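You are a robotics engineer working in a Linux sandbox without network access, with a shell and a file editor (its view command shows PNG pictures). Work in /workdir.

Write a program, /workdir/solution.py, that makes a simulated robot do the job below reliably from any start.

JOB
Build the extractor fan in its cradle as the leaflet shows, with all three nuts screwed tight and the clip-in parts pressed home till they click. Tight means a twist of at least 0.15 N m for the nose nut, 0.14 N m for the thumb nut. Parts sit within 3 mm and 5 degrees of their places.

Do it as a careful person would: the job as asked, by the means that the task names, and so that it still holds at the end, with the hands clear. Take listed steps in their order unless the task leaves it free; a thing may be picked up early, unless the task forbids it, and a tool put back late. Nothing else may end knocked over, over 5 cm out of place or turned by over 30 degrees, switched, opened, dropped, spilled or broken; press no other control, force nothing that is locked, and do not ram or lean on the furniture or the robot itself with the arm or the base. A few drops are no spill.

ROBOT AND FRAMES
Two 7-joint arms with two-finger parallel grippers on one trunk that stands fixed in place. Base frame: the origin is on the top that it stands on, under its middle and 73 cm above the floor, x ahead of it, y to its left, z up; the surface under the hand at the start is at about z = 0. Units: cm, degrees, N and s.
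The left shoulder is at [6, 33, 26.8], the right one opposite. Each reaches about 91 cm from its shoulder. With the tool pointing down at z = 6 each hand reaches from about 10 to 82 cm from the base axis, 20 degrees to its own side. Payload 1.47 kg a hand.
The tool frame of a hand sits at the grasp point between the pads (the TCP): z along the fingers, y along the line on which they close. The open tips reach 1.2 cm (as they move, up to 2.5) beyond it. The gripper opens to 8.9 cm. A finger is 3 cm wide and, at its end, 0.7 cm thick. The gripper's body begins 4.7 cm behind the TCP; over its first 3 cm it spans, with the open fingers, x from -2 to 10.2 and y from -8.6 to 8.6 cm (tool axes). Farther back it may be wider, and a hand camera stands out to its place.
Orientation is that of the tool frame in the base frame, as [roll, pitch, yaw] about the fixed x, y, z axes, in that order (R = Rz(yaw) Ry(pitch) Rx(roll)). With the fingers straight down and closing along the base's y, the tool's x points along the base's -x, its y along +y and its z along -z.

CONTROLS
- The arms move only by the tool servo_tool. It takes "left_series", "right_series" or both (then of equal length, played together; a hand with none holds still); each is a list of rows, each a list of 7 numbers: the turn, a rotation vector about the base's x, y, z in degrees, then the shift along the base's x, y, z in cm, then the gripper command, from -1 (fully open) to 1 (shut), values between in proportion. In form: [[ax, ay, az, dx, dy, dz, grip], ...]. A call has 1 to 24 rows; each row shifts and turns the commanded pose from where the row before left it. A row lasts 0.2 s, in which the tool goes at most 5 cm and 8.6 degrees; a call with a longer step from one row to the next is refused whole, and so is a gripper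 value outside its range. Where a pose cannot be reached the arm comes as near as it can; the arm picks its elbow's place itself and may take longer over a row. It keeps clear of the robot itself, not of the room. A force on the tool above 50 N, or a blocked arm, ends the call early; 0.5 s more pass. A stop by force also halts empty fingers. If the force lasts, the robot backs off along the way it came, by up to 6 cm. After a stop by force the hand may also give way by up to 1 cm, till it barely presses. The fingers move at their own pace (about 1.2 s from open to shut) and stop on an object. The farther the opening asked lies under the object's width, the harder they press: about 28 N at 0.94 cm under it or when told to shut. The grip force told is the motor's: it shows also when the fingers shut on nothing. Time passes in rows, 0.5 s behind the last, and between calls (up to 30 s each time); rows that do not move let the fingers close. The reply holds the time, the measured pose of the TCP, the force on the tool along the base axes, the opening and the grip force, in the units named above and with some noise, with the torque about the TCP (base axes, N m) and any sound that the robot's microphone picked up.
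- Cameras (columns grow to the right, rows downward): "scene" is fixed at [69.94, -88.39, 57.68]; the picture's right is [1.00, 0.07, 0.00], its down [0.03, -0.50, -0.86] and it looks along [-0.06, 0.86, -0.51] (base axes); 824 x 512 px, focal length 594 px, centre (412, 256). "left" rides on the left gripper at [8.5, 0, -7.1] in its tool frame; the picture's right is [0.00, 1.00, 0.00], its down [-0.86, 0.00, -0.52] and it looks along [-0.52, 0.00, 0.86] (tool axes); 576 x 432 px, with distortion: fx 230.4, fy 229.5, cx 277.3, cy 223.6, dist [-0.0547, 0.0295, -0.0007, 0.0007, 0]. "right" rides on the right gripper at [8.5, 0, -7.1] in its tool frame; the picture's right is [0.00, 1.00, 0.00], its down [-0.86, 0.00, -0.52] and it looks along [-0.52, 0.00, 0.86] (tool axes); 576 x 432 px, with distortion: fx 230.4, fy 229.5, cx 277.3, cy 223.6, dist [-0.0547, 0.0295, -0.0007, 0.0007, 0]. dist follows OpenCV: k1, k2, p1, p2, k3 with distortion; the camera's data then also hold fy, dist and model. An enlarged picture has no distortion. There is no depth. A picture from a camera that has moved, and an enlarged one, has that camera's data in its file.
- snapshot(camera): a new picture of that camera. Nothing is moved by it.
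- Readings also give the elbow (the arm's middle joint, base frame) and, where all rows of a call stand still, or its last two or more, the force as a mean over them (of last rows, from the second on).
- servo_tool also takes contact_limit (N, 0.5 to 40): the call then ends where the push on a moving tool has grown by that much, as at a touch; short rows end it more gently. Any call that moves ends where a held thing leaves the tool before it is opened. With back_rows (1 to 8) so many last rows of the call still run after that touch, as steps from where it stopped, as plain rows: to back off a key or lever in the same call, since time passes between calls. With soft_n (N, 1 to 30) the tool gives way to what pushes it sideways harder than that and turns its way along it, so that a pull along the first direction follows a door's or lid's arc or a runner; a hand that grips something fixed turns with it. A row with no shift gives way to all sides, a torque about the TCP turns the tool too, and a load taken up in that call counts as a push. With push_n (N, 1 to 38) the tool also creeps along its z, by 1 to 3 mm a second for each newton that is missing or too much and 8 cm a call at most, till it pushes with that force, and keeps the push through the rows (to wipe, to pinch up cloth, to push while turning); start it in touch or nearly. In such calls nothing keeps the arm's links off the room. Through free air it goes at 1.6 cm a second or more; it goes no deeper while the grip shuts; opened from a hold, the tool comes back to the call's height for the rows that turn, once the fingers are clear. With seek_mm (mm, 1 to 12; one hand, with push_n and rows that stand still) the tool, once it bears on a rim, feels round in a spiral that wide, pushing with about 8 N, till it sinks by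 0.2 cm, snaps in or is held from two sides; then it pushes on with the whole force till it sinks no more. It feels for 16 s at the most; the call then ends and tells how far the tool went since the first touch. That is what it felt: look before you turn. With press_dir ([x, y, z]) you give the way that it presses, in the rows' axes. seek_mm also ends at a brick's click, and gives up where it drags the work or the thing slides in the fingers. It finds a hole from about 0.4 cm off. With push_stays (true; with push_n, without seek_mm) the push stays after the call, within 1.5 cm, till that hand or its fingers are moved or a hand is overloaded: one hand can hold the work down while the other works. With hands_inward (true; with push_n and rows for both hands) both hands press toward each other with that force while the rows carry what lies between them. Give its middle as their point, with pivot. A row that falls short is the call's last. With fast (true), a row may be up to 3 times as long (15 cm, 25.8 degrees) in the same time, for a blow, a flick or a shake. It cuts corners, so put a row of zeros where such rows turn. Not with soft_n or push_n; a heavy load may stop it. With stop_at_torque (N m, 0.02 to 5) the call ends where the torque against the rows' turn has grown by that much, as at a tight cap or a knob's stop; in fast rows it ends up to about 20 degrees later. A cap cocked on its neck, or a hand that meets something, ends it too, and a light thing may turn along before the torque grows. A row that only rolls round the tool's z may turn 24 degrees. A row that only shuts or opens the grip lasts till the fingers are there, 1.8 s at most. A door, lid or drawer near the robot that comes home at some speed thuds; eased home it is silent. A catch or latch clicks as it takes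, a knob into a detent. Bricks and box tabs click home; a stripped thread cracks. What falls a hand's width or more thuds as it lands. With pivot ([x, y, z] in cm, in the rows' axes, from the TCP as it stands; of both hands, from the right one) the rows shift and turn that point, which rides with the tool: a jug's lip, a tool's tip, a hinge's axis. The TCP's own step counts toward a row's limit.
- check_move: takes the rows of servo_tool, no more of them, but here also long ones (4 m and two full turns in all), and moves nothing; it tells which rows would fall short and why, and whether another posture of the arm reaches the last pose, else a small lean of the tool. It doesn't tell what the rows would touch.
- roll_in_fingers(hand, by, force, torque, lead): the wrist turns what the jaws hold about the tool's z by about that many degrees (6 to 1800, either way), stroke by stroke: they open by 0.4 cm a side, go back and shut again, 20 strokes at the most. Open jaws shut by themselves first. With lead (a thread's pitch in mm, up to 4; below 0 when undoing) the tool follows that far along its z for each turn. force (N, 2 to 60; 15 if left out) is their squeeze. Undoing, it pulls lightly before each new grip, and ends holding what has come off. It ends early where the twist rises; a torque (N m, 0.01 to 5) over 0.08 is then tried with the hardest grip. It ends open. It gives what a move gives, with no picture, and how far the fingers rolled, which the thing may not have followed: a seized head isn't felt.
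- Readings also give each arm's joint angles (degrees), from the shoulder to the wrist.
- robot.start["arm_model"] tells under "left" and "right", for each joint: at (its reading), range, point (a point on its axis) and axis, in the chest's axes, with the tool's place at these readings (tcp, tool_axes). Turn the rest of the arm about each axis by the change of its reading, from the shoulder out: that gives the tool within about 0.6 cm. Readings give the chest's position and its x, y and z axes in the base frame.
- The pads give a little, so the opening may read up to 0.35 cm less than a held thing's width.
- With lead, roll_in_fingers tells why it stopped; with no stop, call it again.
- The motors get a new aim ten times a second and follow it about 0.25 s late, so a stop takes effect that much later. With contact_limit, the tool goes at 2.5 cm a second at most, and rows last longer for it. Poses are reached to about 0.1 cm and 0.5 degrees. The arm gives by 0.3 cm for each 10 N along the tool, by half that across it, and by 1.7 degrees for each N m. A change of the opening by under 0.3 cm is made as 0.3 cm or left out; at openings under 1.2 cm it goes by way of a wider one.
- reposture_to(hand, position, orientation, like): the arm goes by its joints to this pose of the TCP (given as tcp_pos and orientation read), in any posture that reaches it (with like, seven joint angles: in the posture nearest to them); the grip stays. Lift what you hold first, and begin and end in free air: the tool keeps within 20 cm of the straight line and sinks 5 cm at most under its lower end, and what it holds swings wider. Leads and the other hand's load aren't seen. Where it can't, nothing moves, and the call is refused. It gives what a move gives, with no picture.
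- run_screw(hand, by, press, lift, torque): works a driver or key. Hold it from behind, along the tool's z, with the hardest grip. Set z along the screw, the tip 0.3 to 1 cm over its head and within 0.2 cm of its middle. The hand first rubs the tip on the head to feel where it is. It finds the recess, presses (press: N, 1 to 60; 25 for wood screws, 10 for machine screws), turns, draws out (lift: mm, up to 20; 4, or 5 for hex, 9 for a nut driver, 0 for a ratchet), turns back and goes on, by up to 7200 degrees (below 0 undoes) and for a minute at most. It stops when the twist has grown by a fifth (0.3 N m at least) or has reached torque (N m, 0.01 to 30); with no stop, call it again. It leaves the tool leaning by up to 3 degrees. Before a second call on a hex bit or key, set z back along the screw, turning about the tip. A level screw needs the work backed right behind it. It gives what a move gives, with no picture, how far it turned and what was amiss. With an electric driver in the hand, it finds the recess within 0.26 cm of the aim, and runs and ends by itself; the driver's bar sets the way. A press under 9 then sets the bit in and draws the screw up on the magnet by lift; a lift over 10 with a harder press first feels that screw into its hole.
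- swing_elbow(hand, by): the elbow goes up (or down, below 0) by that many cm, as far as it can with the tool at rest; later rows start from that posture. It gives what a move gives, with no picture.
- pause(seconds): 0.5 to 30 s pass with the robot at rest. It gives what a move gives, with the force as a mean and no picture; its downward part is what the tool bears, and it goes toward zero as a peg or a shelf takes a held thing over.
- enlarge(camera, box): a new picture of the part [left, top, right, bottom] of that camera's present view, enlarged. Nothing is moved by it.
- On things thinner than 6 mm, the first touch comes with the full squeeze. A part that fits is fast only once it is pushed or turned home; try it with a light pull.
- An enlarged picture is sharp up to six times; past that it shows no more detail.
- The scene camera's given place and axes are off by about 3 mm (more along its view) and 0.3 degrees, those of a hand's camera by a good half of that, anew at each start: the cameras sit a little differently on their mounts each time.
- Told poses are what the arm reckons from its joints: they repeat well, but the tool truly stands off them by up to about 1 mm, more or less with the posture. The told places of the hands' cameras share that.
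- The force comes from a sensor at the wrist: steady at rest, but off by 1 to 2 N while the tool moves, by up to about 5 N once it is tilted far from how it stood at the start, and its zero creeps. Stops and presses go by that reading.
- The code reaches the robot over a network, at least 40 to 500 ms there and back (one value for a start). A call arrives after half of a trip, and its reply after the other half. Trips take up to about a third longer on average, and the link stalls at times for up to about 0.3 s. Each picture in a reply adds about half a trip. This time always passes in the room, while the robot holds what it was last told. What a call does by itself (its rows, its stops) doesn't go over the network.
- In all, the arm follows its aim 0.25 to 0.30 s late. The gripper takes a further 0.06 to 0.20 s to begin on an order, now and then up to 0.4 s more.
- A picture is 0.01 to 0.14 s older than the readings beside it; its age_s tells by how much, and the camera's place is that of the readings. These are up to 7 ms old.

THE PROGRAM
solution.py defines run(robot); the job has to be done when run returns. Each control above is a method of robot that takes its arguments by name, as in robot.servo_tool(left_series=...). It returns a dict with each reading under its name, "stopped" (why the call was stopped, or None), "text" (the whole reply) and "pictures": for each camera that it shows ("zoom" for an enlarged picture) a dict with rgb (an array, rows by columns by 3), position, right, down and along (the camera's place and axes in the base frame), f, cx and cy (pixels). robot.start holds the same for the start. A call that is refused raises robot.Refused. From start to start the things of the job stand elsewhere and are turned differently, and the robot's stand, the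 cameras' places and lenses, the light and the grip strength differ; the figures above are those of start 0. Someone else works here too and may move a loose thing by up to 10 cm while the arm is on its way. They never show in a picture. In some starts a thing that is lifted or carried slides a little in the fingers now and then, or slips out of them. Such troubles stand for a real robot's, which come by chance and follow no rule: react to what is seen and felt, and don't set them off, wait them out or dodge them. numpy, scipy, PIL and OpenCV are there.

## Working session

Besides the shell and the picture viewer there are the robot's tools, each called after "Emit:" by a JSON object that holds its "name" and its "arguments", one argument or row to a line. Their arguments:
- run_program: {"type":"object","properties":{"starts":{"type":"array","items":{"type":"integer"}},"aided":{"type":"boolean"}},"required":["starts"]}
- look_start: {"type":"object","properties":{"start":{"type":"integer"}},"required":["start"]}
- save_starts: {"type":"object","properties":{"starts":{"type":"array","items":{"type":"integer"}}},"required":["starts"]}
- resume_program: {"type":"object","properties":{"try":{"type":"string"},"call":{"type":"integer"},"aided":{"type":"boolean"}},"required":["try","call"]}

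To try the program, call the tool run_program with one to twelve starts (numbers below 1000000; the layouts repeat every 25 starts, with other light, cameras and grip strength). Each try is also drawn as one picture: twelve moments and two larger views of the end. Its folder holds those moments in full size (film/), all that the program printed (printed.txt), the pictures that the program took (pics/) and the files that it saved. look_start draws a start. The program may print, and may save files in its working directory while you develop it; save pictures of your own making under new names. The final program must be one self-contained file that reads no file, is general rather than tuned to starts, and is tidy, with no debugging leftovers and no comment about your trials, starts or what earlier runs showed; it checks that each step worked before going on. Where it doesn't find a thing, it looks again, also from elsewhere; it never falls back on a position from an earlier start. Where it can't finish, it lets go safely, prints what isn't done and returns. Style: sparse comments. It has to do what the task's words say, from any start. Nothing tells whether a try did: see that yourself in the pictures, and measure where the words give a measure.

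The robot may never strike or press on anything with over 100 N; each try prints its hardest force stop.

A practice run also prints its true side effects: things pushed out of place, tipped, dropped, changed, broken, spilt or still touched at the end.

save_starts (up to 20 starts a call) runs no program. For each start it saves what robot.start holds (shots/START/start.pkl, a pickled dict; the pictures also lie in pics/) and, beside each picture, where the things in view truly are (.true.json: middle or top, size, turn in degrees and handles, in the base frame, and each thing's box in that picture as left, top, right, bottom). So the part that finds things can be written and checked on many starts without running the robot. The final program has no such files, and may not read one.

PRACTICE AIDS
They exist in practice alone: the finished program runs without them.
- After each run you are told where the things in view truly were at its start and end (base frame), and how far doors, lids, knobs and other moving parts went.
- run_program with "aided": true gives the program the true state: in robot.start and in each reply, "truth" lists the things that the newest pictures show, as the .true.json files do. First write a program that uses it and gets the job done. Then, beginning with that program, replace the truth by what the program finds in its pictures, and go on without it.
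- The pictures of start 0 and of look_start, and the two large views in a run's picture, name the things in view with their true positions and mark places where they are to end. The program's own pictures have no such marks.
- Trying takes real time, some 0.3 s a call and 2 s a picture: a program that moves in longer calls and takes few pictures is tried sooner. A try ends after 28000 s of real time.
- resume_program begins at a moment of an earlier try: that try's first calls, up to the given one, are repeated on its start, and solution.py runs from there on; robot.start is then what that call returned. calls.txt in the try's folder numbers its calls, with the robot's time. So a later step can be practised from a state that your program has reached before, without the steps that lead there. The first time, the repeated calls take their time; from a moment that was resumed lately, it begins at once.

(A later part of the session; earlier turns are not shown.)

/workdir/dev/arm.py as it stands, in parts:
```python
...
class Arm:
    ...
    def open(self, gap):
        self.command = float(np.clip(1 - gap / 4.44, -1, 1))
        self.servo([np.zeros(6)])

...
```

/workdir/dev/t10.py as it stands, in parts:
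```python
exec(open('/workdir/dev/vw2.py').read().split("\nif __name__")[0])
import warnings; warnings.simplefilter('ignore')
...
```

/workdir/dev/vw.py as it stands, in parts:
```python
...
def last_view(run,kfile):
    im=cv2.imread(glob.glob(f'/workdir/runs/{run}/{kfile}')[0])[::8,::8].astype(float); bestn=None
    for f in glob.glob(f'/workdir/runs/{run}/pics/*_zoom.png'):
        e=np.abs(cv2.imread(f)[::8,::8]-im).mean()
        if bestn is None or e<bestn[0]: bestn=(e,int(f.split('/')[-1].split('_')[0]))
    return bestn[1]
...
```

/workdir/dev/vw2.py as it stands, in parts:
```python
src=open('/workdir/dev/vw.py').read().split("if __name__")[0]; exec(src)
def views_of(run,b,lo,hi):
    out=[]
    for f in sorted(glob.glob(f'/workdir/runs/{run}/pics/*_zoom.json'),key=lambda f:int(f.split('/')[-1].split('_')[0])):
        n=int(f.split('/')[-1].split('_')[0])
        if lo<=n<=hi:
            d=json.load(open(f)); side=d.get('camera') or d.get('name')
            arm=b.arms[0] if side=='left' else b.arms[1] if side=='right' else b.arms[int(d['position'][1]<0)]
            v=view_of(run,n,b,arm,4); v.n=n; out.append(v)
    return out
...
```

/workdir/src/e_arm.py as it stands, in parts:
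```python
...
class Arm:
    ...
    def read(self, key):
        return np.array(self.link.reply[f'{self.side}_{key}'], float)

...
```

Emit:
{"name": "run_program", "arguments": {
  "starts": [13,14,15,16,17,18,19,20,21,22,23,24],
  "aided": true
}}

```text
start 13: the program ran to its end; ended at 2866 s after 1930 calls; force stops 0; side effects: none; picture: runs/032_start13/film.png
truly, at the start (base frame, cm): fan motor middle [68.7, 14.7, 4.9], turned -43.0 degrees; impeller middle [36.3, 19.7, 2.4], turned -177.0 degrees; front frame middle [47.3, -29.5, 3.4], turned 90.0 degrees; motor hood middle [53.4, 11.9, 2.2], turned -30.0 degrees; nose nut middle [70.4, 8.4, 1.6], turned -86.0 degrees; terminal block middle [40.0, -16.9, 2.0], turned 111.0 degrees; capacitor middle [58.0, -18.3, 2.1], turned 141.0 degrees; timer module middle [63.1, -40.6, 1.8], turned -149.0 degrees; wiring cover middle [66.6, -29.0, 3.0], turned 68.0 degrees; pilot lens middle [68.0, -41.2, 2.0], turned 139.0 degrees; thumb nut middle [46.1, 17.5, 2.1], turned 36.0 degrees; thumb nut middle [56.6, 20.9, 2.1], turned -3.0 degrees; grille slat middle [63.7, 26.1, 1.7], turned 80.0 degrees; grille slat middle [59.0, 30.5, 1.7], turned -81.0 degrees; grille slat middle [53.3, 27.5, 2.0], turned 90.0 degrees; grille slat middle [48.8, 27.5, 2.0], turned 90.0 degrees
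truly, at the end (base frame, cm): fan motor middle [55.5, -7.5, 5.6], turned 0.0 degrees; impeller middle [55.5, -7.6, 6.9], turned 120.0 degrees; front frame middle [55.4, -7.6, 9.3], turned -90.0 degrees; motor hood middle [55.5, -7.5, 4.3], turned -180.0 degrees; nose nut middle [55.5, -7.5, 9.2], turned -134.0 degrees; terminal block middle [44.9, -12.1, 8.4], turned -90.0 degrees; timer module middle [44.9, -3.1, 8.6], turned -91.0 degrees; wiring cover middle [44.9, -7.5, 8.9], turned -90.0 degrees; pilot lens middle [44.9, -7.5, 11.0], turned 169.0 degrees; thumb nut middle [48.5, -0.6, 12.4], turned -6.0 degrees; thumb nut middle [62.5, -14.4, 12.4], turned 18.0 degrees; grille slat middle [63.8, 26.1, 1.7], turned 80.0 degrees; grille slat middle [52.8, -8.1, 10.1], turned -89.0 degrees; grille slat middle [55.4, -7.6, 11.6], turned -90.0 degrees; grille slat middle [57.9, -7.6, 11.6], turned -90.0 degrees; grille slat middle [60.4, -7.6, 11.6], turned -90.0 degrees
Stopped: the slat is not where it was. Not fitted: slat, slat

start 14: the program ran to its end; ended at 719 s after 425 calls; force stops 6, the hardest at 82 N; side effects: xf housing tipped; picture: runs/032_start14/film.png
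truly, at the start (base frame, cm): fan motor middle [54.8, 8.0, 4.9], turned 90.0 degrees; impeller middle [43.8, 11.5, 2.6], turned 90.0 degrees; front frame middle [47.3, -29.5, 3.4], turned 90.0 degrees; motor hood middle [52.9, 15.8, 2.2], turned -179.0 degrees; nose nut middle [70.5, -8.7, 1.5], turned 18.0 degrees; terminal block middle [43.2, -40.7, 2.0], turned 35.0 degrees; capacitor middle [36.1, -32.5, 1.4], turned -176.0 degrees; timer module middle [59.7, -40.9, 1.8], turned 66.0 degrees; wiring cover middle [68.0, -29.1, 3.0], turned -109.0 degrees; pilot lens middle [51.0, -44.0, 2.0], turned -123.0 degrees; thumb nut middle [60.2, 12.7, 2.1], turned -43.0 degrees; thumb nut middle [63.3, 17.2, 2.1], turned 90.0 degrees; grille slat middle [62.3, 27.5, 2.0], turned 90.0 degrees; grille slat middle [57.8, 27.5, 2.0], turned 90.0 degrees; grille slat middle [53.3, 27.5, 2.0], turned 90.0 degrees; grille slat middle [48.8, 27.5, 2.0], turned 90.0 degrees
truly, at the end (base frame, cm): fan motor middle [58.2, 11.8, 8.1], turned -32.0 degrees; impeller middle [58.2, 11.6, 6.8], turned -50.0 degrees; front frame middle [47.5, -28.3, 3.4], turned 90.0 degrees; motor hood middle [58.1, 12.1, 9.4], turned 56.0 degrees; nose nut middle [58.3, 11.0, 4.5], turned 1.0 degrees; terminal block middle [43.4, -39.5, 2.0], turned 35.0 degrees; capacitor middle [51.8, 4.7, 2.1], turned -2.0 degrees; timer module middle [47.0, 13.1, 4.3], turned 57.0 degrees; wiring cover middle [68.2, -28.0, 3.0], turned -110.0 degrees; pilot lens middle [50.8, -41.4, 2.0], turned -168.0 degrees; thumb nut middle [60.7, 13.9, 2.1], turned -44.0 degrees; thumb nut middle [63.5, 18.6, 2.1], turned 91.0 degrees; grille slat middle [62.9, 28.6, 2.0], turned 90.0 degrees; grille slat middle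 [58.4, 28.7, 2.0], turned 90.0 degrees; grille slat middle [53.8, 28.7, 2.0], turned 90.0 degrees; grille slat middle [49.3, 28.7, 2.0], turned 90.0 degrees
Stopped: the right arm was stopped on its way. Not fitted: capacitor, terminal block, wiring cover, front frame, thumb nut, thumb nut, pilot lens, slat, slat, slat, slat, slat

start 15: the program ran to its end; ended at 1422 s after 967 calls; force stops 0; side effects: none; picture: runs/032_start15/film.png
truly, at the start (base frame, cm): fan motor middle [66.8, 23.5, 4.9], turned 144.0 degrees; impeller middle [43.8, 11.5, 2.6], turned 90.0 degrees; front frame middle [47.3, -29.5, 3.4], turned 90.0 degrees; motor hood middle [54.7, 14.8, 2.2], turned -161.0 degrees; nose nut middle [62.1, 7.1, 2.2], turned 68.0 degrees; terminal block middle [40.0, -41.5, 2.0], turned 74.0 degrees; capacitor middle [53.9, -18.3, 2.1], turned 80.0 degrees; timer module middle [70.1, -33.1, 1.5], turned -122.0 degrees; wiring cover middle [62.9, -26.8, 3.0], turned 84.0 degrees; pilot lens middle [50.6, -43.9, 2.0], turned -58.0 degrees; thumb nut middle [63.3, 12.0, 2.1], turned 90.0 degrees; thumb nut middle [63.3, 17.2, 2.1], turned 90.0 degrees; grille slat middle [62.3, 27.5, 2.0], turned 90.0 degrees; grille slat middle [57.8, 27.5, 2.0], turned 90.0 degrees; grille slat middle [53.3, 27.5, 2.0], turned 90.0 degrees; grille slat middle [48.8, 27.5, 2.0], turned 90.0 degrees
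truly, at the end (base frame, cm): fan motor middle [55.3, -7.6, 5.6], turned -179.0 degrees; impeller middle [55.3, -7.6, 6.9], turned 18.0 degrees; front frame middle [55.4, -7.6, 9.3], turned -90.0 degrees; motor hood middle [55.3, -7.6, 4.3], turned 90.0 degrees; nose nut middle [55.3, -7.6, 9.2], turned -32.0 degrees; timer module middle [44.7, -3.2, 8.6], turned -91.0 degrees; wiring cover middle [44.7, -7.6, 8.9], turned -90.0 degrees; pilot lens middle [44.7, -7.6, 11.0], turned -28.0 degrees; thumb nut middle [48.3, -0.7, 12.4], turned 46.0 degrees; thumb nut middle [62.3, -14.5, 12.4], turned 111.0 degrees; grille slat middle [50.4, -7.6, 11.6], turned -90.0 degrees; grille slat middle [52.9, -7.6, 11.6], turned -90.0 degrees; grille slat middle [55.4, -7.6, 11.6], turned -90.0 degrees; grille slat middle [57.9, -7.6, 11.6], turned -90.0 degrees; grille slat middle [60.4, -7.6, 11.6], turned -90.0 degrees; small yellow t-shirt middle [24.3, -47.9, 2.8], its own corners (two of the hem, then the upper outer ends) [[30.6, -49.7, 0.2], [27.7, -41.0, 0.2], [24.7, -38.3, 0.1], [28.7, -56.1, 0.1]], the middle of its top edge [14.3, -45.8, 0.2], 20% lying open

start 16: the program ran to its end; ended at 1477 s after 903 calls; force stops 0; side effects: none; picture: runs/032_start16/film.png
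truly, at the start (base frame, cm): fan motor middle [69.2, 9.0, 4.9], turned 63.0 degrees; impeller middle [43.8, 11.5, 2.6], turned 90.0 degrees; front frame middle [47.3, -29.5, 3.4], turned 90.0 degrees; motor hood middle [54.8, 16.0, 2.2], turned 90.0 degrees; nose nut middle [70.3, 31.3, 1.6], turned 128.0 degrees; terminal block middle [43.3, -44.0, 2.3], turned 90.0 degrees; capacitor middle [37.6, -41.4, 2.1], turned 83.0 degrees; timer module middle [59.2, -40.2, 1.8], turned -169.0 degrees; wiring cover middle [62.3, -29.5, 3.0], turned 90.0 degrees; pilot lens middle [68.8, -33.8, 2.0], turned 66.0 degrees; thumb nut middle [63.3, 12.0, 2.1], turned 90.0 degrees; thumb nut middle [60.9, 17.5, 2.1], turned -46.0 degrees; grille slat middle [62.3, 27.5, 2.0], turned 90.0 degrees; grille slat middle [57.8, 27.5, 2.0], turned 90.0 degrees; grille slat middle [53.3, 27.5, 2.0], turned 90.0 degrees; grille slat middle [48.8, 27.5, 2.0], turned 90.0 degrees
truly, at the end (base frame, cm): fan motor middle [55.3, -7.6, 5.6], turned 91.0 degrees; impeller middle [55.3, -7.7, 6.9], turned 17.0 degrees; front frame middle [55.3, -7.6, 9.3], turned -91.0 degrees; motor hood middle [55.3, -7.6, 4.3], turned 0.0 degrees; nose nut middle [55.3, -7.6, 9.2], turned 92.0 degrees; terminal block middle [44.7, -12.2, 8.4], turned -90.0 degrees; capacitor middle [44.7, -7.6, 8.6], turned 44.0 degrees; timer module middle [44.7, -3.2, 8.6], turned -89.0 degrees; wiring cover middle [44.7, -7.6, 8.9], turned 90.0 degrees; pilot lens middle [44.7, -7.6, 11.0], turned 100.0 degrees; thumb nut middle [62.3, -14.5, 12.4], turned 108.0 degrees; thumb nut middle [48.3, -0.7, 12.4], turned -87.0 degrees; grille slat middle [50.3, -7.5, 11.6], turned -91.0 degrees; grille slat middle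 [52.8, -7.6, 11.6], turned -91.0 degrees; grille slat middle [55.3, -7.6, 11.6], turned -91.0 degrees; grille slat middle [57.8, -7.6, 11.6], turned -91.0 degrees

start 17: the program ran to its end; ended at 1505 s after 886 calls; force stops 0; side effects: none; picture: runs/032_start17/film.png
truly, at the start (base frame, cm): fan motor middle [54.8, 8.0, 4.9], turned 90.0 degrees; impeller middle [43.8, 11.5, 2.6], turned 90.0 degrees; front frame middle [47.3, -29.5, 3.4], turned 90.0 degrees; motor hood middle [52.5, 16.9, 2.2], turned 163.0 degrees; nose nut middle [66.8, 23.2, 2.2], turned -165.0 degrees; terminal block middle [53.4, -41.2, 2.0], turned 1.0 degrees; capacitor middle [67.7, -32.6, 2.1], turned 42.0 degrees; timer module middle [59.0, -40.6, 1.8], turned 9.0 degrees; wiring cover middle [62.3, -29.5, 3.0], turned 90.0 degrees; pilot lens middle [67.4, -40.0, 2.0], turned -37.0 degrees; thumb nut middle [63.2, 15.6, 2.1], turned -64.0 degrees; thumb nut middle [58.8, 15.5, 2.1], turned -39.0 degrees; grille slat middle [62.3, 27.5, 2.0], turned 90.0 degrees; grille slat middle [57.8, 27.5, 2.0], turned 90.0 degrees; grille slat middle [53.3, 27.5, 2.0], turned 90.0 degrees; grille slat middle [48.8, 27.5, 2.0], turned 90.0 degrees
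truly, at the end (base frame, cm): fan motor middle [55.3, -7.5, 5.6], turned 1.0 degrees; impeller middle [55.3, -7.4, 6.9], turned 18.0 degrees; front frame middle [55.2, -7.5, 9.3], turned -90.0 degrees; motor hood middle [55.3, -7.5, 4.3], turned -90.0 degrees; nose nut middle [55.3, -7.5, 9.2], turned 157.0 degrees; terminal block middle [44.7, -12.1, 8.4], turned -89.0 degrees; capacitor middle [44.7, -7.5, 8.6], turned 81.0 degrees; timer module middle [44.7, -3.1, 8.6], turned -90.0 degrees; wiring cover middle [44.7, -7.5, 8.9], turned 90.0 degrees; pilot lens middle [44.7, -7.5, 11.0], turned -7.0 degrees; thumb nut middle [62.2, -14.4, 12.4], turned -45.0 degrees; thumb nut middle [48.3, -0.6, 12.4], turned -82.0 degrees; grille slat middle [50.2, -7.5, 11.6], turned -90.0 degrees; grille slat middle [52.7, -7.5, 11.6], turned -90.0 degrees; grille slat middle [55.2, -7.5, 11.6], turned -90.0 degrees; grille slat middle [57.7, -7.5, 11.6], turned -90.0 degrees

start 18: the program ran to its end; ended at 1636 s after 1030 calls; force stops 0; side effects: none; picture: runs/032_start18/film.png
truly, at the start (base frame, cm): fan motor middle [74.7, 5.7, 1.8], turned 121.0 degrees; impeller middle [43.8, 11.5, 2.6], turned 90.0 degrees; front frame middle [49.2, -26.1, 3.4], turned 5.0 degrees; motor hood middle [54.8, 16.0, 2.2], turned 90.0 degrees; nose nut middle [70.7, -10.2, 1.0], turned -155.0 degrees; terminal block middle [54.9, -43.0, 2.0], turned 89.0 degrees; capacitor middle [46.7, -44.5, 2.1], turned 35.0 degrees; timer module middle [60.6, -38.5, 1.8], turned -27.0 degrees; wiring cover middle [66.6, -26.7, 3.0], turned -129.0 degrees; pilot lens middle [45.1, -40.1, 2.0], turned 162.0 degrees; thumb nut middle [63.3, 12.0, 2.1], turned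 90.0 degrees; thumb nut middle [63.3, 17.2, 2.1], turned 90.0 degrees; grille slat middle [62.3, 27.5, 2.0], turned 90.0 degrees; grille slat middle [57.9, 31.2, 1.7], turned -96.0 degrees; grille slat middle [53.3, 27.5, 2.0], turned 90.0 degrees; grille slat middle [48.8, 27.5, 2.0], turned 90.0 degrees
truly, at the end (base frame, cm): fan motor middle [55.3, -7.6, 5.6], turned -179.0 degrees; impeller middle [55.3, -7.6, 6.9], turned 17.0 degrees; front frame middle [55.4, -7.6, 9.3], turned 90.0 degrees; motor hood middle [55.3, -7.6, 4.3], turned -90.0 degrees; nose nut middle [55.3, -7.6, 9.2], turned 169.0 degrees; terminal block middle [44.7, -12.2, 8.4], turned -90.0 degrees; capacitor middle [44.7, -7.6, 8.6], turned 111.0 degrees; timer module middle [44.7, -3.2, 8.6], turned -90.0 degrees; wiring cover middle [44.7, -7.6, 8.9], turned 90.0 degrees; pilot lens middle [44.7, -7.6, 11.0], turned -168.0 degrees; thumb nut middle [48.3, -0.7, 12.4], turned 47.0 degrees; thumb nut middle [62.3, -14.5, 12.4], turned 110.0 degrees; grille slat middle [52.9, -7.6, 11.6], turned -90.0 degrees; grille slat middle [50.4, -7.6, 11.6], turned 90.0 degrees; grille slat middle [55.4, -7.6, 11.6], turned -90.0 degrees; grille slat middle [57.9, -7.6, 11.6], turned -90.0 degrees

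start 19: the program ran to its end; ended at 1805 s after 988 calls; force stops 1, the hardest at 74 N; side effects: none; picture: runs/032_start19/film.png
truly, at the start (base frame, cm): fan motor middle [60.0, 6.3, 4.9], turned -107.0 degrees; impeller middle [36.8, 20.6, 2.5], turned 10.0 degrees; front frame middle [47.3, -29.5, 3.4], turned 90.0 degrees; motor hood middle [56.0, 14.5, 2.2], turned 20.0 degrees; nose nut middle [66.6, 23.9, 2.2], turned -180.0 degrees; terminal block middle [40.5, -41.8, 2.0], turned -25.0 degrees; capacitor middle [34.6, -33.3, 0.9], turned 118.0 degrees; timer module middle [70.0, -42.9, 1.5], turned 144.0 degrees; wiring cover middle [65.0, -32.7, 3.0], turned 147.0 degrees; pilot lens middle [49.4, -41.3, 2.0], turned 109.0 degrees; thumb nut middle [63.3, 12.0, 2.1], turned 90.0 degrees; thumb nut middle [63.3, 17.2, 2.1], turned 90.0 degrees; grille slat middle [62.3, 27.5, 2.0], turned 90.0 degrees; grille slat middle [57.8, 27.5, 2.0], turned 90.0 degrees; grille slat middle [53.3, 27.5, 2.0], turned 90.0 degrees; grille slat middle [50.5, 28.1, 1.7], turned 95.0 degrees
truly, at the end (base frame, cm): fan motor middle [55.3, -7.6, 5.6], turned 91.0 degrees; impeller middle [55.3, -7.6, 6.9], turned -32.0 degrees; front frame middle [55.3, -7.5, 9.3], turned -90.0 degrees; motor hood middle [55.3, -7.6, 4.3], turned -90.0 degrees; nose nut middle [55.3, -7.6, 9.2], turned 136.0 degrees; wiring cover middle [44.7, -7.6, 8.9], turned 90.0 degrees; pilot lens middle [44.7, -7.6, 11.0], turned 139.0 degrees; thumb nut middle [62.3, -14.5, 12.4], turned 112.0 degrees; thumb nut middle [48.3, -0.7, 12.4], turned 49.0 degrees; grille slat middle [52.8, -7.5, 11.6], turned -90.0 degrees; grille slat middle [55.3, -7.5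, 11.6], turned -90.0 degrees; grille slat middle [57.8, -7.5, 11.6], turned -90.0 degrees; grille slat middle [50.3, -7.5, 11.6], turned -90.0 degrees; grille slat middle [60.3, -7.5, 11.6], turned -90.0 degrees; small yellow t-shirt middle [24.3, -47.9, 2.8], its own corners (two of the hem, then the upper outer ends) [[30.6, -49.7, 0.2], [27.7, -41.0, 0.2], [24.7, -38.3, 0.1], [28.7, -56.1, 0.1]], the middle of its top edge [14.3, -45.8, 0.2], 20% lying open

start 20: the program ran to its end; ended at 1648 s after 969 calls; force stops 0; side effects: none; picture: runs/032_start20/film.png
truly, at the start (base frame, cm): fan motor middle [61.3, 5.6, 4.9], turned 90.0 degrees; impeller middle [43.8, 11.5, 2.6], turned 90.0 degrees; front frame middle [48.0, -35.1, 3.4], turned -72.0 degrees; motor hood middle [51.9, 17.0, 2.2], turned -92.0 degrees; nose nut middle [70.5, 12.0, 1.5], turned 162.0 degrees; terminal block middle [51.2, -18.7, 2.0], turned -146.0 degrees; capacitor middle [62.1, -42.8, 2.1], turned 130.0 degrees; timer module middle [67.7, -35.4, 1.8], turned -84.0 degrees; wiring cover middle [62.3, -29.5, 3.0], turned 90.0 degrees; pilot lens middle [70.7, -29.4, 0.8], turned 90.0 degrees; thumb nut middle [63.3, 12.0, 2.1], turned 90.0 degrees; thumb nut middle [63.3, 17.2, 2.1], turned 90.0 degrees; grille slat middle [62.3, 27.5, 2.0], turned 90.0 degrees; grille slat middle [58.7, 20.9, 1.7], turned -102.0 degrees; grille slat middle [53.3, 27.5, 2.0], turned 90.0 degrees; grille slat middle [48.8, 27.5, 2.0], turned 90.0 degrees
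truly, at the end (base frame, cm): fan motor middle [55.3, -7.5, 5.6], turned 1.0 degrees; impeller middle [55.3, -7.5, 6.9], turned 18.0 degrees; front frame middle [55.4, -7.5, 9.3], turned 90.0 degrees; motor hood middle [55.3, -7.5, 4.3], turned -180.0 degrees; nose nut middle [55.3, -7.5, 9.2], turned 117.0 degrees; capacitor middle [44.7, -7.5, 8.6], turned 129.0 degrees; timer module middle [44.7, -3.1, 8.6], turned -90.0 degrees; wiring cover middle [44.7, -7.5, 8.9], turned 90.0 degrees; pilot lens middle [44.7, -7.5, 11.0], turned -159.0 degrees; thumb nut middle [62.3, -14.4, 12.4], turned 98.0 degrees; thumb nut middle [48.3, -0.6, 12.4], turned 51.0 degrees; grille slat middle [52.9, -7.5, 11.6], turned -90.0 degrees; grille slat middle [50.4, -7.5, 11.6], turned -90.0 degrees; grille slat middle [55.4, -7.5, 11.6], turned -90.0 degrees; grille slat middle [57.9, -7.5, 11.6], turned -90.0 degrees; grille slat middle [60.4, -7.5, 11.6], turned -90.0 degrees

start 21: the program ran to its end; ended at 1661 s after 1005 calls; force stops 0; side effects: none; picture: runs/032_start21/film.png
truly, at the start (base frame, cm): fan motor middle [68.1, 9.8, 4.9], turned 50.0 degrees; impeller middle [43.8, 6.5, 2.6], turned 90.0 degrees; front frame middle [47.3, -34.5, 3.4], turned 90.0 degrees; motor hood middle [53.3, 9.2, 2.2], turned 36.0 degrees; nose nut middle [70.3, 3.0, 1.6], turned -90.0 degrees; terminal block middle [34.5, -46.0, 1.1], turned 83.0 degrees; capacitor middle [44.9, -45.2, 2.1], turned 86.0 degrees; timer module middle [68.3, -45.5, 1.8], turned -123.0 degrees; wiring cover middle [64.9, -36.7, 3.0], turned -170.0 degrees; pilot lens middle [66.7, -26.1, 2.0], turned -117.0 degrees; thumb nut middle [59.3, 7.5, 2.1], turned 130.0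 degrees; thumb nut middle [60.3, 12.6, 2.1], turned 116.0 degrees; grille slat middle [62.3, 22.5, 2.0], turned 90.0 degrees; grille slat middle [57.8, 22.5, 2.0], turned 90.0 degrees; grille slat middle [53.3, 22.5, 2.0], turned 90.0 degrees; grille slat middle [46.8, 23.8, 1.7], turned -92.0 degrees
truly, at the end (base frame, cm): fan motor middle [55.3, -12.5, 5.6], turned 91.0 degrees; impeller middle [55.2, -12.5, 6.9], turned 18.0 degrees; front frame middle [55.4, -12.5, 9.3], turned -90.0 degrees; motor hood middle [55.3, -12.5, 4.3], turned -90.0 degrees; nose nut middle [55.3, -12.5, 9.2], turned -136.0 degrees; timer module middle [44.7, -8.1, 8.6], turned -91.0 degrees; wiring cover middle [44.7, -12.5, 8.9], turned -90.0 degrees; pilot lens middle [44.7, -12.5, 11.0], turned -116.0 degrees; thumb nut middle [48.3, -5.6, 12.4], turned 91.0 degrees; thumb nut middle [62.3, -19.4, 12.4], turned 105.0 degrees; grille slat middle [52.9, -12.5, 11.6], turned -90.0 degrees; grille slat middle [55.4, -12.5, 11.6], turned -90.0 degrees; grille slat middle [57.9, -12.5, 11.6], turned -90.0 degrees; grille slat middle [50.4, -12.5, 11.6], turned -90.0 degrees; grille slat middle [60.4, -12.5, 11.6], turned 90.0 degrees; small yellow t-shirt middle [24.3, -52.9, 2.8], its own corners (two of the hem, then the upper outer ends) [[30.6, -54.7, 0.2], [27.7, -46.0, 0.2], [24.7, -43.3, 0.1], [28.7, -61.1, 0.1]], the middle of its top edge [14.3, -50.8, 0.2], 20% lying open

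start 22: the program ran to its end; ended at 3533 s after 2235 calls; force stops 0; side effects: none; picture: runs/032_start22/film.png
truly, at the start (base frame, cm): fan motor middle [72.2, 22.0, 4.1], turned -77.0 degrees; impeller middle [46.4, 9.8, 2.6], turned -134.0 degrees; front frame middle [47.3, -29.5, 3.4], turned 90.0 degrees; motor hood middle [58.1, 14.4, 2.2], turned -86.0 degrees; nose nut middle [70.9, -13.3, 1.5], turned 80.0 degrees; terminal block middle [34.8, -37.9, 1.1], turned 72.0 degrees; capacitor middle [55.1, -19.0, 2.1], turned 93.0 degrees; timer module middle [40.2, -42.2, 1.8], turned 83.0 degrees; wiring cover middle [65.5, -34.0, 3.0], turned -24.0 degrees; pilot lens middle [44.8, -42.5, 2.0], turned 38.0 degrees; thumb nut middle [52.6, 19.3, 2.1], turned -99.0 degrees; thumb nut middle [63.3, 17.2, 2.1], turned 90.0 degrees; grille slat middle [62.3, 27.5, 2.0], turned 90.0 degrees; grille slat middle [57.8, 27.5, 2.0], turned 90.0 degrees; grille slat middle [55.0, 28.7, 1.7], turned -86.0 degrees; grille slat middle [48.8, 27.5, 2.0], turned 90.0 degrees
truly, at the end (base frame, cm): fan motor middle [55.4, -7.5, 5.6], turned -179.0 degrees; impeller middle [55.3, -7.5, 6.9], turned 172.0 degrees; front frame middle [55.5, -7.5, 9.3], turned -90.0 degrees; motor hood middle [55.4, -7.5, 4.3], turned -180.0 degrees; nose nut middle [55.4, -7.5, 9.2], turned 33.0 degrees; wiring cover middle [44.8, -7.5, 8.9], turned 90.0 degrees; pilot lens middle [44.8, -7.5, 11.0], turned 79.0 degrees; thumb nut middle [62.4, -14.4, 12.4], turned 35.0 degrees; thumb nut middle [48.4, -0.6, 12.4], turned 48.0 degrees; grille slat middle [53.0, -7.5, 11.6], turned -90.0 degrees; grille slat middle [55.5, -7.5, 11.6], turned -90.0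 degrees; grille slat middle [50.4, -7.6, 11.6], turned -90.0 degrees; grille slat middle [58.0, -7.5, 11.6], turned -90.0 degrees; grille slat middle [60.5, -7.5, 11.6], turned -90.0 degrees; small yellow t-shirt middle [24.3, -47.9, 2.8], its own corners (two of the hem, then the upper outer ends) [[30.6, -49.7, 0.2], [27.7, -41.0, 0.2], [24.7, -38.3, 0.1], [28.7, -56.1, 0.1]], the middle of its top edge [14.3, -45.8, 0.2], 20% lying open
Stopped: the slat has not clicked. Not fitted: slat

start 23: the program ran to its end; ended at 1674 s after 1054 calls; force stops 0; side effects: none; picture: runs/032_start23/film.png
truly, at the start (base frame, cm): fan motor middle [68.0, 16.4, 4.9], turned 12.0 degrees; impeller middle [43.8, 11.5, 2.6], turned 90.0 degrees; front frame middle [46.9, -31.6, 3.4], turned 85.0 degrees; motor hood middle [53.6, 16.0, 2.2], turned 50.0 degrees; nose nut middle [58.2, 7.9, 2.2], turned 76.0 degrees; terminal block middle [34.3, -31.3, 0.8], turned -13.0 degrees; capacitor middle [38.5, -20.2, 2.1], turned 36.0 degrees; timer module middle [37.5, -44.0, 1.8], turned 125.0 degrees; wiring cover middle [62.3, -29.5, 3.0], turned 90.0 degrees; pilot lens middle [46.3, -18.2, 2.0], turned -116.0 degrees; thumb nut middle [63.3, 12.0, 2.1], turned 90.0 degrees; thumb nut middle [63.3, 17.2, 2.1], turned 90.0 degrees; grille slat middle [62.3, 27.5, 2.0], turned 90.0 degrees; grille slat middle [57.8, 27.5, 2.0], turned 90.0 degrees; grille slat middle [53.3, 27.5, 2.0], turned 90.0 degrees; grille slat middle [48.8, 27.5, 2.0], turned 90.0 degrees
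truly, at the end (base frame, cm): fan motor middle [55.2, -7.6, 5.6], turned -89.0 degrees; impeller middle [55.2, -7.6, 6.9], turned 15.0 degrees; front frame middle [55.2, -7.6, 9.3], turned 90.0 degrees; motor hood middle [55.2, -7.6, 4.3], turned -90.0 degrees; nose nut middle [55.2, -7.6, 9.2], turned 38.0 degrees; terminal block middle [44.6, -12.2, 8.4], turned -91.0 degrees; capacitor middle [44.6, -7.6, 8.6], turned 40.0 degrees; wiring cover middle [44.6, -7.6, 8.9], turned -90.0 degrees; pilot lens middle [44.6, -7.6, 11.0], turned -87.0 degrees; thumb nut middle [62.2, -14.5, 12.4], turned 108.0 degrees; thumb nut middle [48.2, -0.7, 12.4], turned 56.0 degrees; grille slat middle [50.2, -7.6, 11.6], turned -90.0 degrees; grille slat middle [52.7, -7.6, 11.6], turned -90.0 degrees; grille slat middle [55.2, -7.6, 11.6], turned -90.0 degrees; grille slat middle [57.7, -7.6, 11.6], turned -90.0 degrees; grille slat middle [60.2, -7.6, 11.6], turned -90.0 degrees
solution.py:1343: UserWarning: Gimbal lock detected. Setting third angle to zero since it is not possible to uniquely determine all angles.
  pose, score = bench.search(thing, views, on_fan)

start 24: the program ran to its end; ended at 1511 s after 968 calls; force stops 0; side effects: none; picture: runs/032_start24/film.png
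truly, at the start (base frame, cm): fan motor middle [68.7, 27.0, 4.9], turned 69.0 degrees; impeller middle [41.9, 11.9, 2.6], turned -89.0 degrees; front frame middle [47.3, -29.5, 3.4], turned 90.0 degrees; motor hood middle [54.8, 16.0, 2.2], turned 90.0 degrees; nose nut middle [68.9, 19.0, 2.2], turned 177.0 degrees; terminal block middle [44.4, -18.6, 2.0], turned 1.0 degrees; capacitor middle [35.0, -33.1, 0.9], turned -141.0 degrees; timer module middle [66.8, -36.3, 1.8], turned -110.0 degrees; wiring cover middle [68.4, -22.1, 3.0], turned 86.0 degrees; pilot lens middle [51.9, -43.9, 2.0], turned 0.0 degrees; thumb nut middle [49.6, 14.3, 2.1], turned 135.0 degrees; thumb nut middle [61.9, 16.0, 2.1], turned 151.0 degrees; grille slat middle [62.3, 27.5, 2.0], turned 90.0 degrees; grille slat middle [57.8, 27.5, 2.0], turned 90.0 degrees; grille slat middle [51.2, 26.2, 1.7], turned 91.0 degrees; grille slat middle [48.8, 27.5, 2.0], turned 90.0 degrees
truly, at the end (base frame, cm): fan motor middle [55.3, -7.6, 5.6], turned 91.0 degrees; impeller middle [55.3, -7.6, 6.9], turned -135.0 degrees; front frame middle [55.3, -7.6, 9.3], turned -90.0 degrees; motor hood middle [55.3, -7.6, 4.3], turned 0.0 degrees; nose nut middle [55.3, -7.6, 9.2], turned 126.0 degrees; timer module middle [44.7, -3.2, 8.6], turned -91.0 degrees; wiring cover middle [44.7, -7.6, 8.9], turned 90.0 degrees; pilot lens middle [44.7, -7.6, 11.0], turned 30.0 degrees; thumb nut middle [48.3, -0.7, 12.4], turned 96.0 degrees; thumb nut middle [62.3, -14.5, 12.4], turned 171.0 degrees; grille slat middle [52.8, -7.6, 11.6], turned -90.0 degrees; grille slat middle [55.3, -7.6, 11.6], turned -90.0 degrees; grille slat middle [50.3, -7.6, 11.6], turned -90.0 degrees; grille slat middle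 [57.8, -7.6, 11.6], turned -90.0 degrees; grille slat middle [60.3, -7.6, 11.6], turned -90.0 degrees; small yellow t-shirt middle [24.3, -47.9, 2.8], its own corners (two of the hem, then the upper outer ends) [[30.6, -49.7, 0.2], [27.7, -41.0, 0.2], [24.7, -38.3, 0.1], [28.7, -56.1, 0.1]], the middle of its top edge [14.3, -45.8, 0.2], 20% lying open
```

```bash
cd /workdir
grep -c "heard: pop" runs/032_start*/log.txt | tr '\n' ' '; echo; grep -h "verify.*TRUE" runs/032_start*/log.txt | sed 's/.*tilt //' | sort | uniq -c | tr '\n' ' '; echo;  grep -n "TROUBLE\|stopped: \(servo\|repos\).*\(force\|block\|left\)" runs/032_start*/log.txt | grep -v "against the" | cut -c10-150 | head -60
```

```text
runs/032_start13/log.txt:0 runs/032_start14/log.txt:0 runs/032_start15/log.txt:0 runs/032_start16/log.txt:0 runs/032_start17/log.txt:0 runs/032_start18/log.txt:0 runs/032_start19/log.txt:0 runs/032_start20/log.txt:0 runs/032_start21/log.txt:0 runs/032_start22/log.txt:0 runs/032_start23/log.txt:0 runs/032_start24/log.txt:0 
    176 0       7 1       1 10       3 159       6 160       9 176      18 177      63 180 
start13/log.txt:456:    stopped: servo_tool stopped in row 2 (left hand): the arm was blocked; the commanded pose is now the measured one
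start13/log.txt:500:    stopped: servo_tool stopped in row 2 (left hand): the arm was blocked; the commanded pose is now the measured one
start13/log.txt:515:TROUBLE the slat has not clicked
start13/log.txt:644:TROUBLE the slat has not clicked
start13/log.txt:767:TROUBLE the slat has not clicked
start13/log.txt:890:TROUBLE the slat has not clicked
start13/log.txt:1033:TROUBLE the slat has not clicked
start13/log.txt:1036:TROUBLE the slat is not where it was
start14/log.txt:31:TROUBLE the hood is not between the jaws
start14/log.txt:50:    stopped: servo_tool stopped in row 2 (left hand): it sank and bears again, or is held from two sides; the commanded po
start14/log.txt:144:    stopped: servo_tool stopped in row 4 (right hand): the force on the tool passed its limit at 50 N (the readings are f
start14/log.txt:154:TROUBLE the capacitor is not where it was
start14/log.txt:163:    stopped: servo_tool stopped in row 2 (right hand): the force on the tool passed its limit at 56 N (the readings are f
start14/log.txt:164:TROUBLE the right arm was stopped on its way
start14/log.txt:165:    stopped: servo_tool stopped in row 4 (right hand): the force on the tool passed its limit at 82 N (the readings are f
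start14/log.txt:166:TROUBLE the right arm was stopped on its way
start14/log.txt:167:    stopped: servo_tool stopped in row 4 (right hand): the force on the tool passed its limit at 60 N (the readings are f
start14/log.txt:168:TROUBLE the right arm was stopped on its way
start14/log.txt:169:    stopped: servo_tool stopped in row 4 (right hand): the force on the tool passed its limit at 82 N (the readings are f
start14/log.txt:170:TROUBLE the right arm was stopped on its way
start14/log.txt:171:    stopped: reposture_to stopped (right hand): the force on the tool passed its limit at 69 N (the readings are from aft
start14/log.txt:172:TROUBLE the right arm was stopped on its way
start15/log.txt:127:TROUBLE the capacitor is not between the jaws
start17/log.txt:46:    stopped: servo_tool stopped in row 2 (left hand): it sank and bears again, or is held from two sides; the commanded po
start18/log.txt:80:    stopped: servo_tool stopped in row 3 (left hand): the held thing left the tool; the commanded pose is now the measured
start18/log.txt:82:TROUBLE the left arm was stopped on its way
start18/log.txt:87:TROUBLE the nose nut is not between the jaws
start18/log.txt:172:    stopped: servo_tool stopped in row 1 (right hand): the held thing left the tool; the commanded pose is now the measur
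start18/log.txt:173:TROUBLE the spot is not bare
start19/log.txt:53:    stopped: servo_tool stopped in row 4 (left hand): the force on the tool passed its limit at 74 N (the readings are fro
start19/log.txt:179:    stopped: servo_tool stopped in row 1 (right hand): the held thing left the tool; the commanded pose is now the measur
start19/log.txt:180:TROUBLE the spot is not bare
start20/log.txt:269:TROUBLE the pilot lens is not where it was
start21/log.txt:35:TROUBLE the hood is not between the jaws
start22/log.txt:23:    stopped: servo_tool stopped in row 4 (left hand): the held thing left the tool; the commanded pose is now the measured
start22/log.txt:24:TROUBLE the motor is not between the jaws
start22/log.txt:218:    stopped: reposture_to stopped (left hand): the held thing left the tool; the commanded pose is now the measured one
start22/log.txt:220:TROUBLE the left arm was stopped on its way
start22/log.txt:253:TROUBLE the thumb nut is not between the jaws
start22/log.txt:267:    stopped: servo_tool stopped in row 2 (left hand): it sank and bears again, or is held from two sides; the commanded p
start22/log.txt:320:TROUBLE the thumb nut does not go in
start22/log.txt:578:TROUBLE the slat has not clicked
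start22/log.txt:702:TROUBLE the slat has not clicked
start22/log.txt:823:TROUBLE the slat has not clicked
start22/log.txt:941:TROUBLE the slat has not clicked
start22/log.txt:1059:TROUBLE the slat has not clicked
start22/log.txt:1181:TROUBLE the slat has not clicked
start23/log.txt:94:TROUBLE the jaws met something on their way to the timer module
```

```bash
cd /workdir && grep -n "verify" runs/032_start22/log.txt | tail -42 | cut -c1-130 | head -14; grep -n "^t=.*slat\|confirm slat" runs/032_start22/log.txt | sed -n 9,16p | cut -c1-130;  grep -h "verify.*TRUE.*11\.[0-9]\].*tilt 1[0-9][0-9]" runs/032_start*/log.txt | head -3
```

```text
634:  verify 0.93 [-0.01 -0.03  0.06] [1.1 0.6 0.1] TRUE [50.4, -7.6, 11.6] yaw -90.0 tilt 180
644:  verify 0.92 [ 0.05 -0.01  0.  ] [-1.6  1.2  0. ] TRUE [50.4, -7.6, 11.6] yaw -90.0 tilt 180
654:  verify 0.91 [ 0.01 -0.    0.01] [-1.   1.1  0.2] TRUE [50.4, -7.6, 11.6] yaw -90.0 tilt 180
672:  verify 0.93 [ 0.   -0.04  0.07] [ 0.7  0.6 -0.1] TRUE [50.4, -7.6, 11.6] yaw -90.0 tilt 180
682:  verify 0.92 [-0.06 -0.01  0.01] [1.1 1.2 0. ] TRUE [50.4, -7.6, 11.6] yaw -90.0 tilt 180
692:  verify 0.88 [-0.01  0.   -0.  ] [1.7 0.6 0.1] TRUE [50.4, -7.6, 11.6] yaw -90.0 tilt 180
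720:  verify 0.93 [-0.02  0.   -0.01] [1.3 0.5 0.1] TRUE [50.4, -7.6, 11.6] yaw -90.0 tilt 180
730:  verify 0.92 [-0.01 -0.01  0.  ] [2.3 0.4 0.1] TRUE [50.4, -7.6, 11.6] yaw -90.0 tilt 180
740:  verify 0.9 [-0.02  0.    0.  ] [1.3 0.5 0.3] TRUE [50.4, -7.6, 11.6] yaw -90.0 tilt 180
757:  verify 0.93 [ 0.   -0.01  0.  ] [-0.   0.5  0.1] TRUE [50.4, -7.6, 11.6] yaw -90.0 tilt 180
766:  verify 0.92 [-0.02 -0.    0.  ] [2.  0.2 0.1] TRUE [50.4, -7.6, 11.6] yaw -90.0 tilt 180
776:  verify 0.89 [-0.04  0.    0.  ] [2.1 0.1 0.2] TRUE [50.4, -7.6, 11.6] yaw -90.0 tilt 180
793:  verify 0.93 [-0.09  0.02 -0.05] [0.6 0.4 0.1] TRUE [50.3, -7.6, 11.6] yaw -90.0 tilt 180
803:  verify 0.93 [-0.05 -0.    0.  ] [1.2 0.1 0.1] TRUE [50.3, -7.6, 11.6] yaw -90.0 tilt 180
428:t=1796 slat left slack 0.6 lean 35 -> [47.37 28.38  7.69] [90.  -0.  94.3]
429:  confirm slat 0.95 1 [54.24 28.53  1.65] [93.  90.  97.3] [ 0.05 -0.05 -0.  ]
433:  confirm slat 0.91 1 [47.41 28.21  7.68] [90.  -0.  94.7] [ 0.02 -0.19 -0.01]
434:t=1821 slat left slack 0.6 lean 35 -> [48.2  18.44  1.2 ] [  0.    0.  -25.3]
435:  confirm slat 0.91 1 [47.44 28.18  7.69] [90.   0.  95.9] [ 0.03 -0.03  0.01]
439:  confirm slat 0.94 1 [48.27 18.4   1.19] [  0.   0. -25.] [ 0.03 -0.04 -0.  ]
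440:t=1848 slat left slack 0.6 lean 0 -> None
441:  confirm slat 0.95 1 [48.25 18.35  1.19] [  0.   0. -25.] [-0.02 -0.05  0.  ]
  verify 0.94 [-0.1  -0.03 -0.04] [-1.5 -1.4  0.1] TRUE [52.6, -7.5, 11.6] yaw 90.0 tilt 180
  verify 0.92 [-0.01  0.    0.  ] [0.9 0.9 0. ] TRUE [52.6, -7.5, 11.6] yaw 90.0 tilt 180
  verify 0.9 [-0.01 -0.    0.  ] [-1.3  0.3 -0.1] TRUE [52.7, -7.6, 11.6] yaw 90.0 tilt 180
```

```bash
cd /workdir && ls runs/032_start22/k* | sed -n '58,75p' | xargs -n1 basename | tr '\n' ' '; grep -n "verify.*TRUE" runs/032_start22/log.txt | sed -n '12,20p' | cut -c1-120; cat dev/mont.py
```

```text
k058_hold_nut.jpg k059_base_housing.jpg k060_hold_nut.jpg k061_base_housing.jpg k062_hold_nut.jpg k063_hold_nut.jpg k064_hold_nut.jpg k065_hold_nut.jpg k066_base_housing.jpg k067_verify_nut.jpg k068_hold_lens.jpg k069_base_cover.jpg k070_verify_lens.jpg k071_hold_slat.jpg k072_base_frame.jpg k073_verify_slat.jpg k074_hold_slat.jpg k075_base_frame.jpg 368:  verify 0.87 [-0.01  0.02 -0.01] [-0.4 -0.7  0. ] TRUE [44.7, -7.5, 11.0] yaw 79.0 tilt 0
397:  verify 0.93 [-0.04 -0.03 -0.05] [-0.4  0.3 -0.2] TRUE [57.9, -7.6, 11.6] yaw -90.0 tilt 0
413:  verify 0.92 [-0.01 -0.02 -0.01] [-0.9  0.1 -0.1] TRUE [55.4, -7.6, 11.6] yaw -90.0 tilt 0
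426:  verify 0.93 [0.   0.   0.01] [0.4 0.5 0.1] TRUE [52.9, -7.6, 11.6] yaw -90.0 tilt 0
461:  verify 0.93 [-0.07 -0.02 -0.04] [-1.2  0.4  0. ] TRUE [50.3, -7.6, 11.6] yaw 90.0 tilt 180
473:  verify 0.91 [-0.06 -0.    0.  ] [-1.1 -0.2  0. ] TRUE [50.3, -7.6, 11.6] yaw 90.0 tilt 180
485:  verify 0.88 [-0.05 -0.   -0.01] [-0.9 -0.7 -0.1] TRUE [50.3, -7.6, 11.6] yaw 90.0 tilt 180
503:  verify 0.92 [-0.04 -0.03 -0.06] [-0.8 -0.8  0. ] TRUE [50.3, -7.5, 11.6] yaw 90.0 tilt 180
514:  verify 0.9 [-0.03 -0.02 -0.01] [-0.7 -3.2 -0. ] TRUE [50.3, -7.5, 11.6] yaw 90.0 tilt 180
import sys, cv2, numpy as np
out=sys.argv[1]; ncol=int(sys.argv[2]); sc=float(sys.argv[3]); fs=sys.argv[4:]
ims=[cv2.imread(f) for f in fs]
ims=[cv2.resize(i,None,fx=sc,fy=sc,interpolation=cv2.INTER_AREA if sc<1 else cv2.INTER_CUBIC) for i in ims]
H=max(i.shape[0] for i in ims); W=max(i.shape[1] for i in ims)
nr=-(-len(ims)//ncol)
M=np.zeros((nr*H,ncol*W,3),np.uint8)
for k,i in enumerate(ims):
    r,c=divmod(k,ncol); M[r*H:r*H+i.shape[0],c*W:c*W+i.shape[1]]=i
    lab='/'.join(fs[k].split('/')[-3:]).replace('/pics','').replace('.png','')
    cv2.putText(M,lab[-28:],(c*W+3,r*H+13),0,0.42,(0,0,0),3);cv2.putText(M,lab[-28:],(c*W+3,r*H+13),0,0.42,(0,255,255),1)
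cv2.imwrite(out,M)
```

```bash
cd /workdir && cat > /tmp/a.py <<'E'
exec(open('/workdir/dev/vw2.py').read().split("\nif __name__")[0])
run='032_start22'
ks=sorted(glob.glob(f'/workdir/runs/{run}/k0[78]*'))
print([k.split('/')[-1] for k in ks[9:20]])
for k in ('k083*','k084*','k085*','k087*'):
    print(k,last_view(run,k))
N=sorted(int(f.split('/')[-1].split('_')[0]) for f in glob.glob(f'/workdir/runs/{run}/pics/*_zoom.json')); n=last_view(run,'k083*'); print(N[N.index(n)-3:N.index(n)+12])
E
python3 /tmp/a.py
```

```text
['k079_verify_slat.jpg', 'k080_hold_slat.jpg', 'k081_base_frame.jpg', 'k082_verify_slat.jpg', 'k083_hold_slat.jpg', 'k084_hold_slat.jpg', 'k085_hold_slat.jpg', 'k086_base_frame.jpg', 'k087_verify_slat.jpg', 'k088_verify_slat.jpg', 'k089_verify_slat.jpg']
k083* 1193
k084* 1211
k085* 1228
k087* 1255
[1171, 1181, 1184, 1193, 1198, 1203, 1211, 1216, 1220, 1228, 1229, 1255, 1270, 1286, 1315]
```

```bash
cd /workdir/runs/032_start22/pics && python3 /workdir/dev/mont.py /tmp/m.png 3 1 1184_zoom.png 1193_zoom.png 1198_zoom.png 1203_zoom.png 1211_zoom.png 1220_zoom.png
```

```text
(no output)
```

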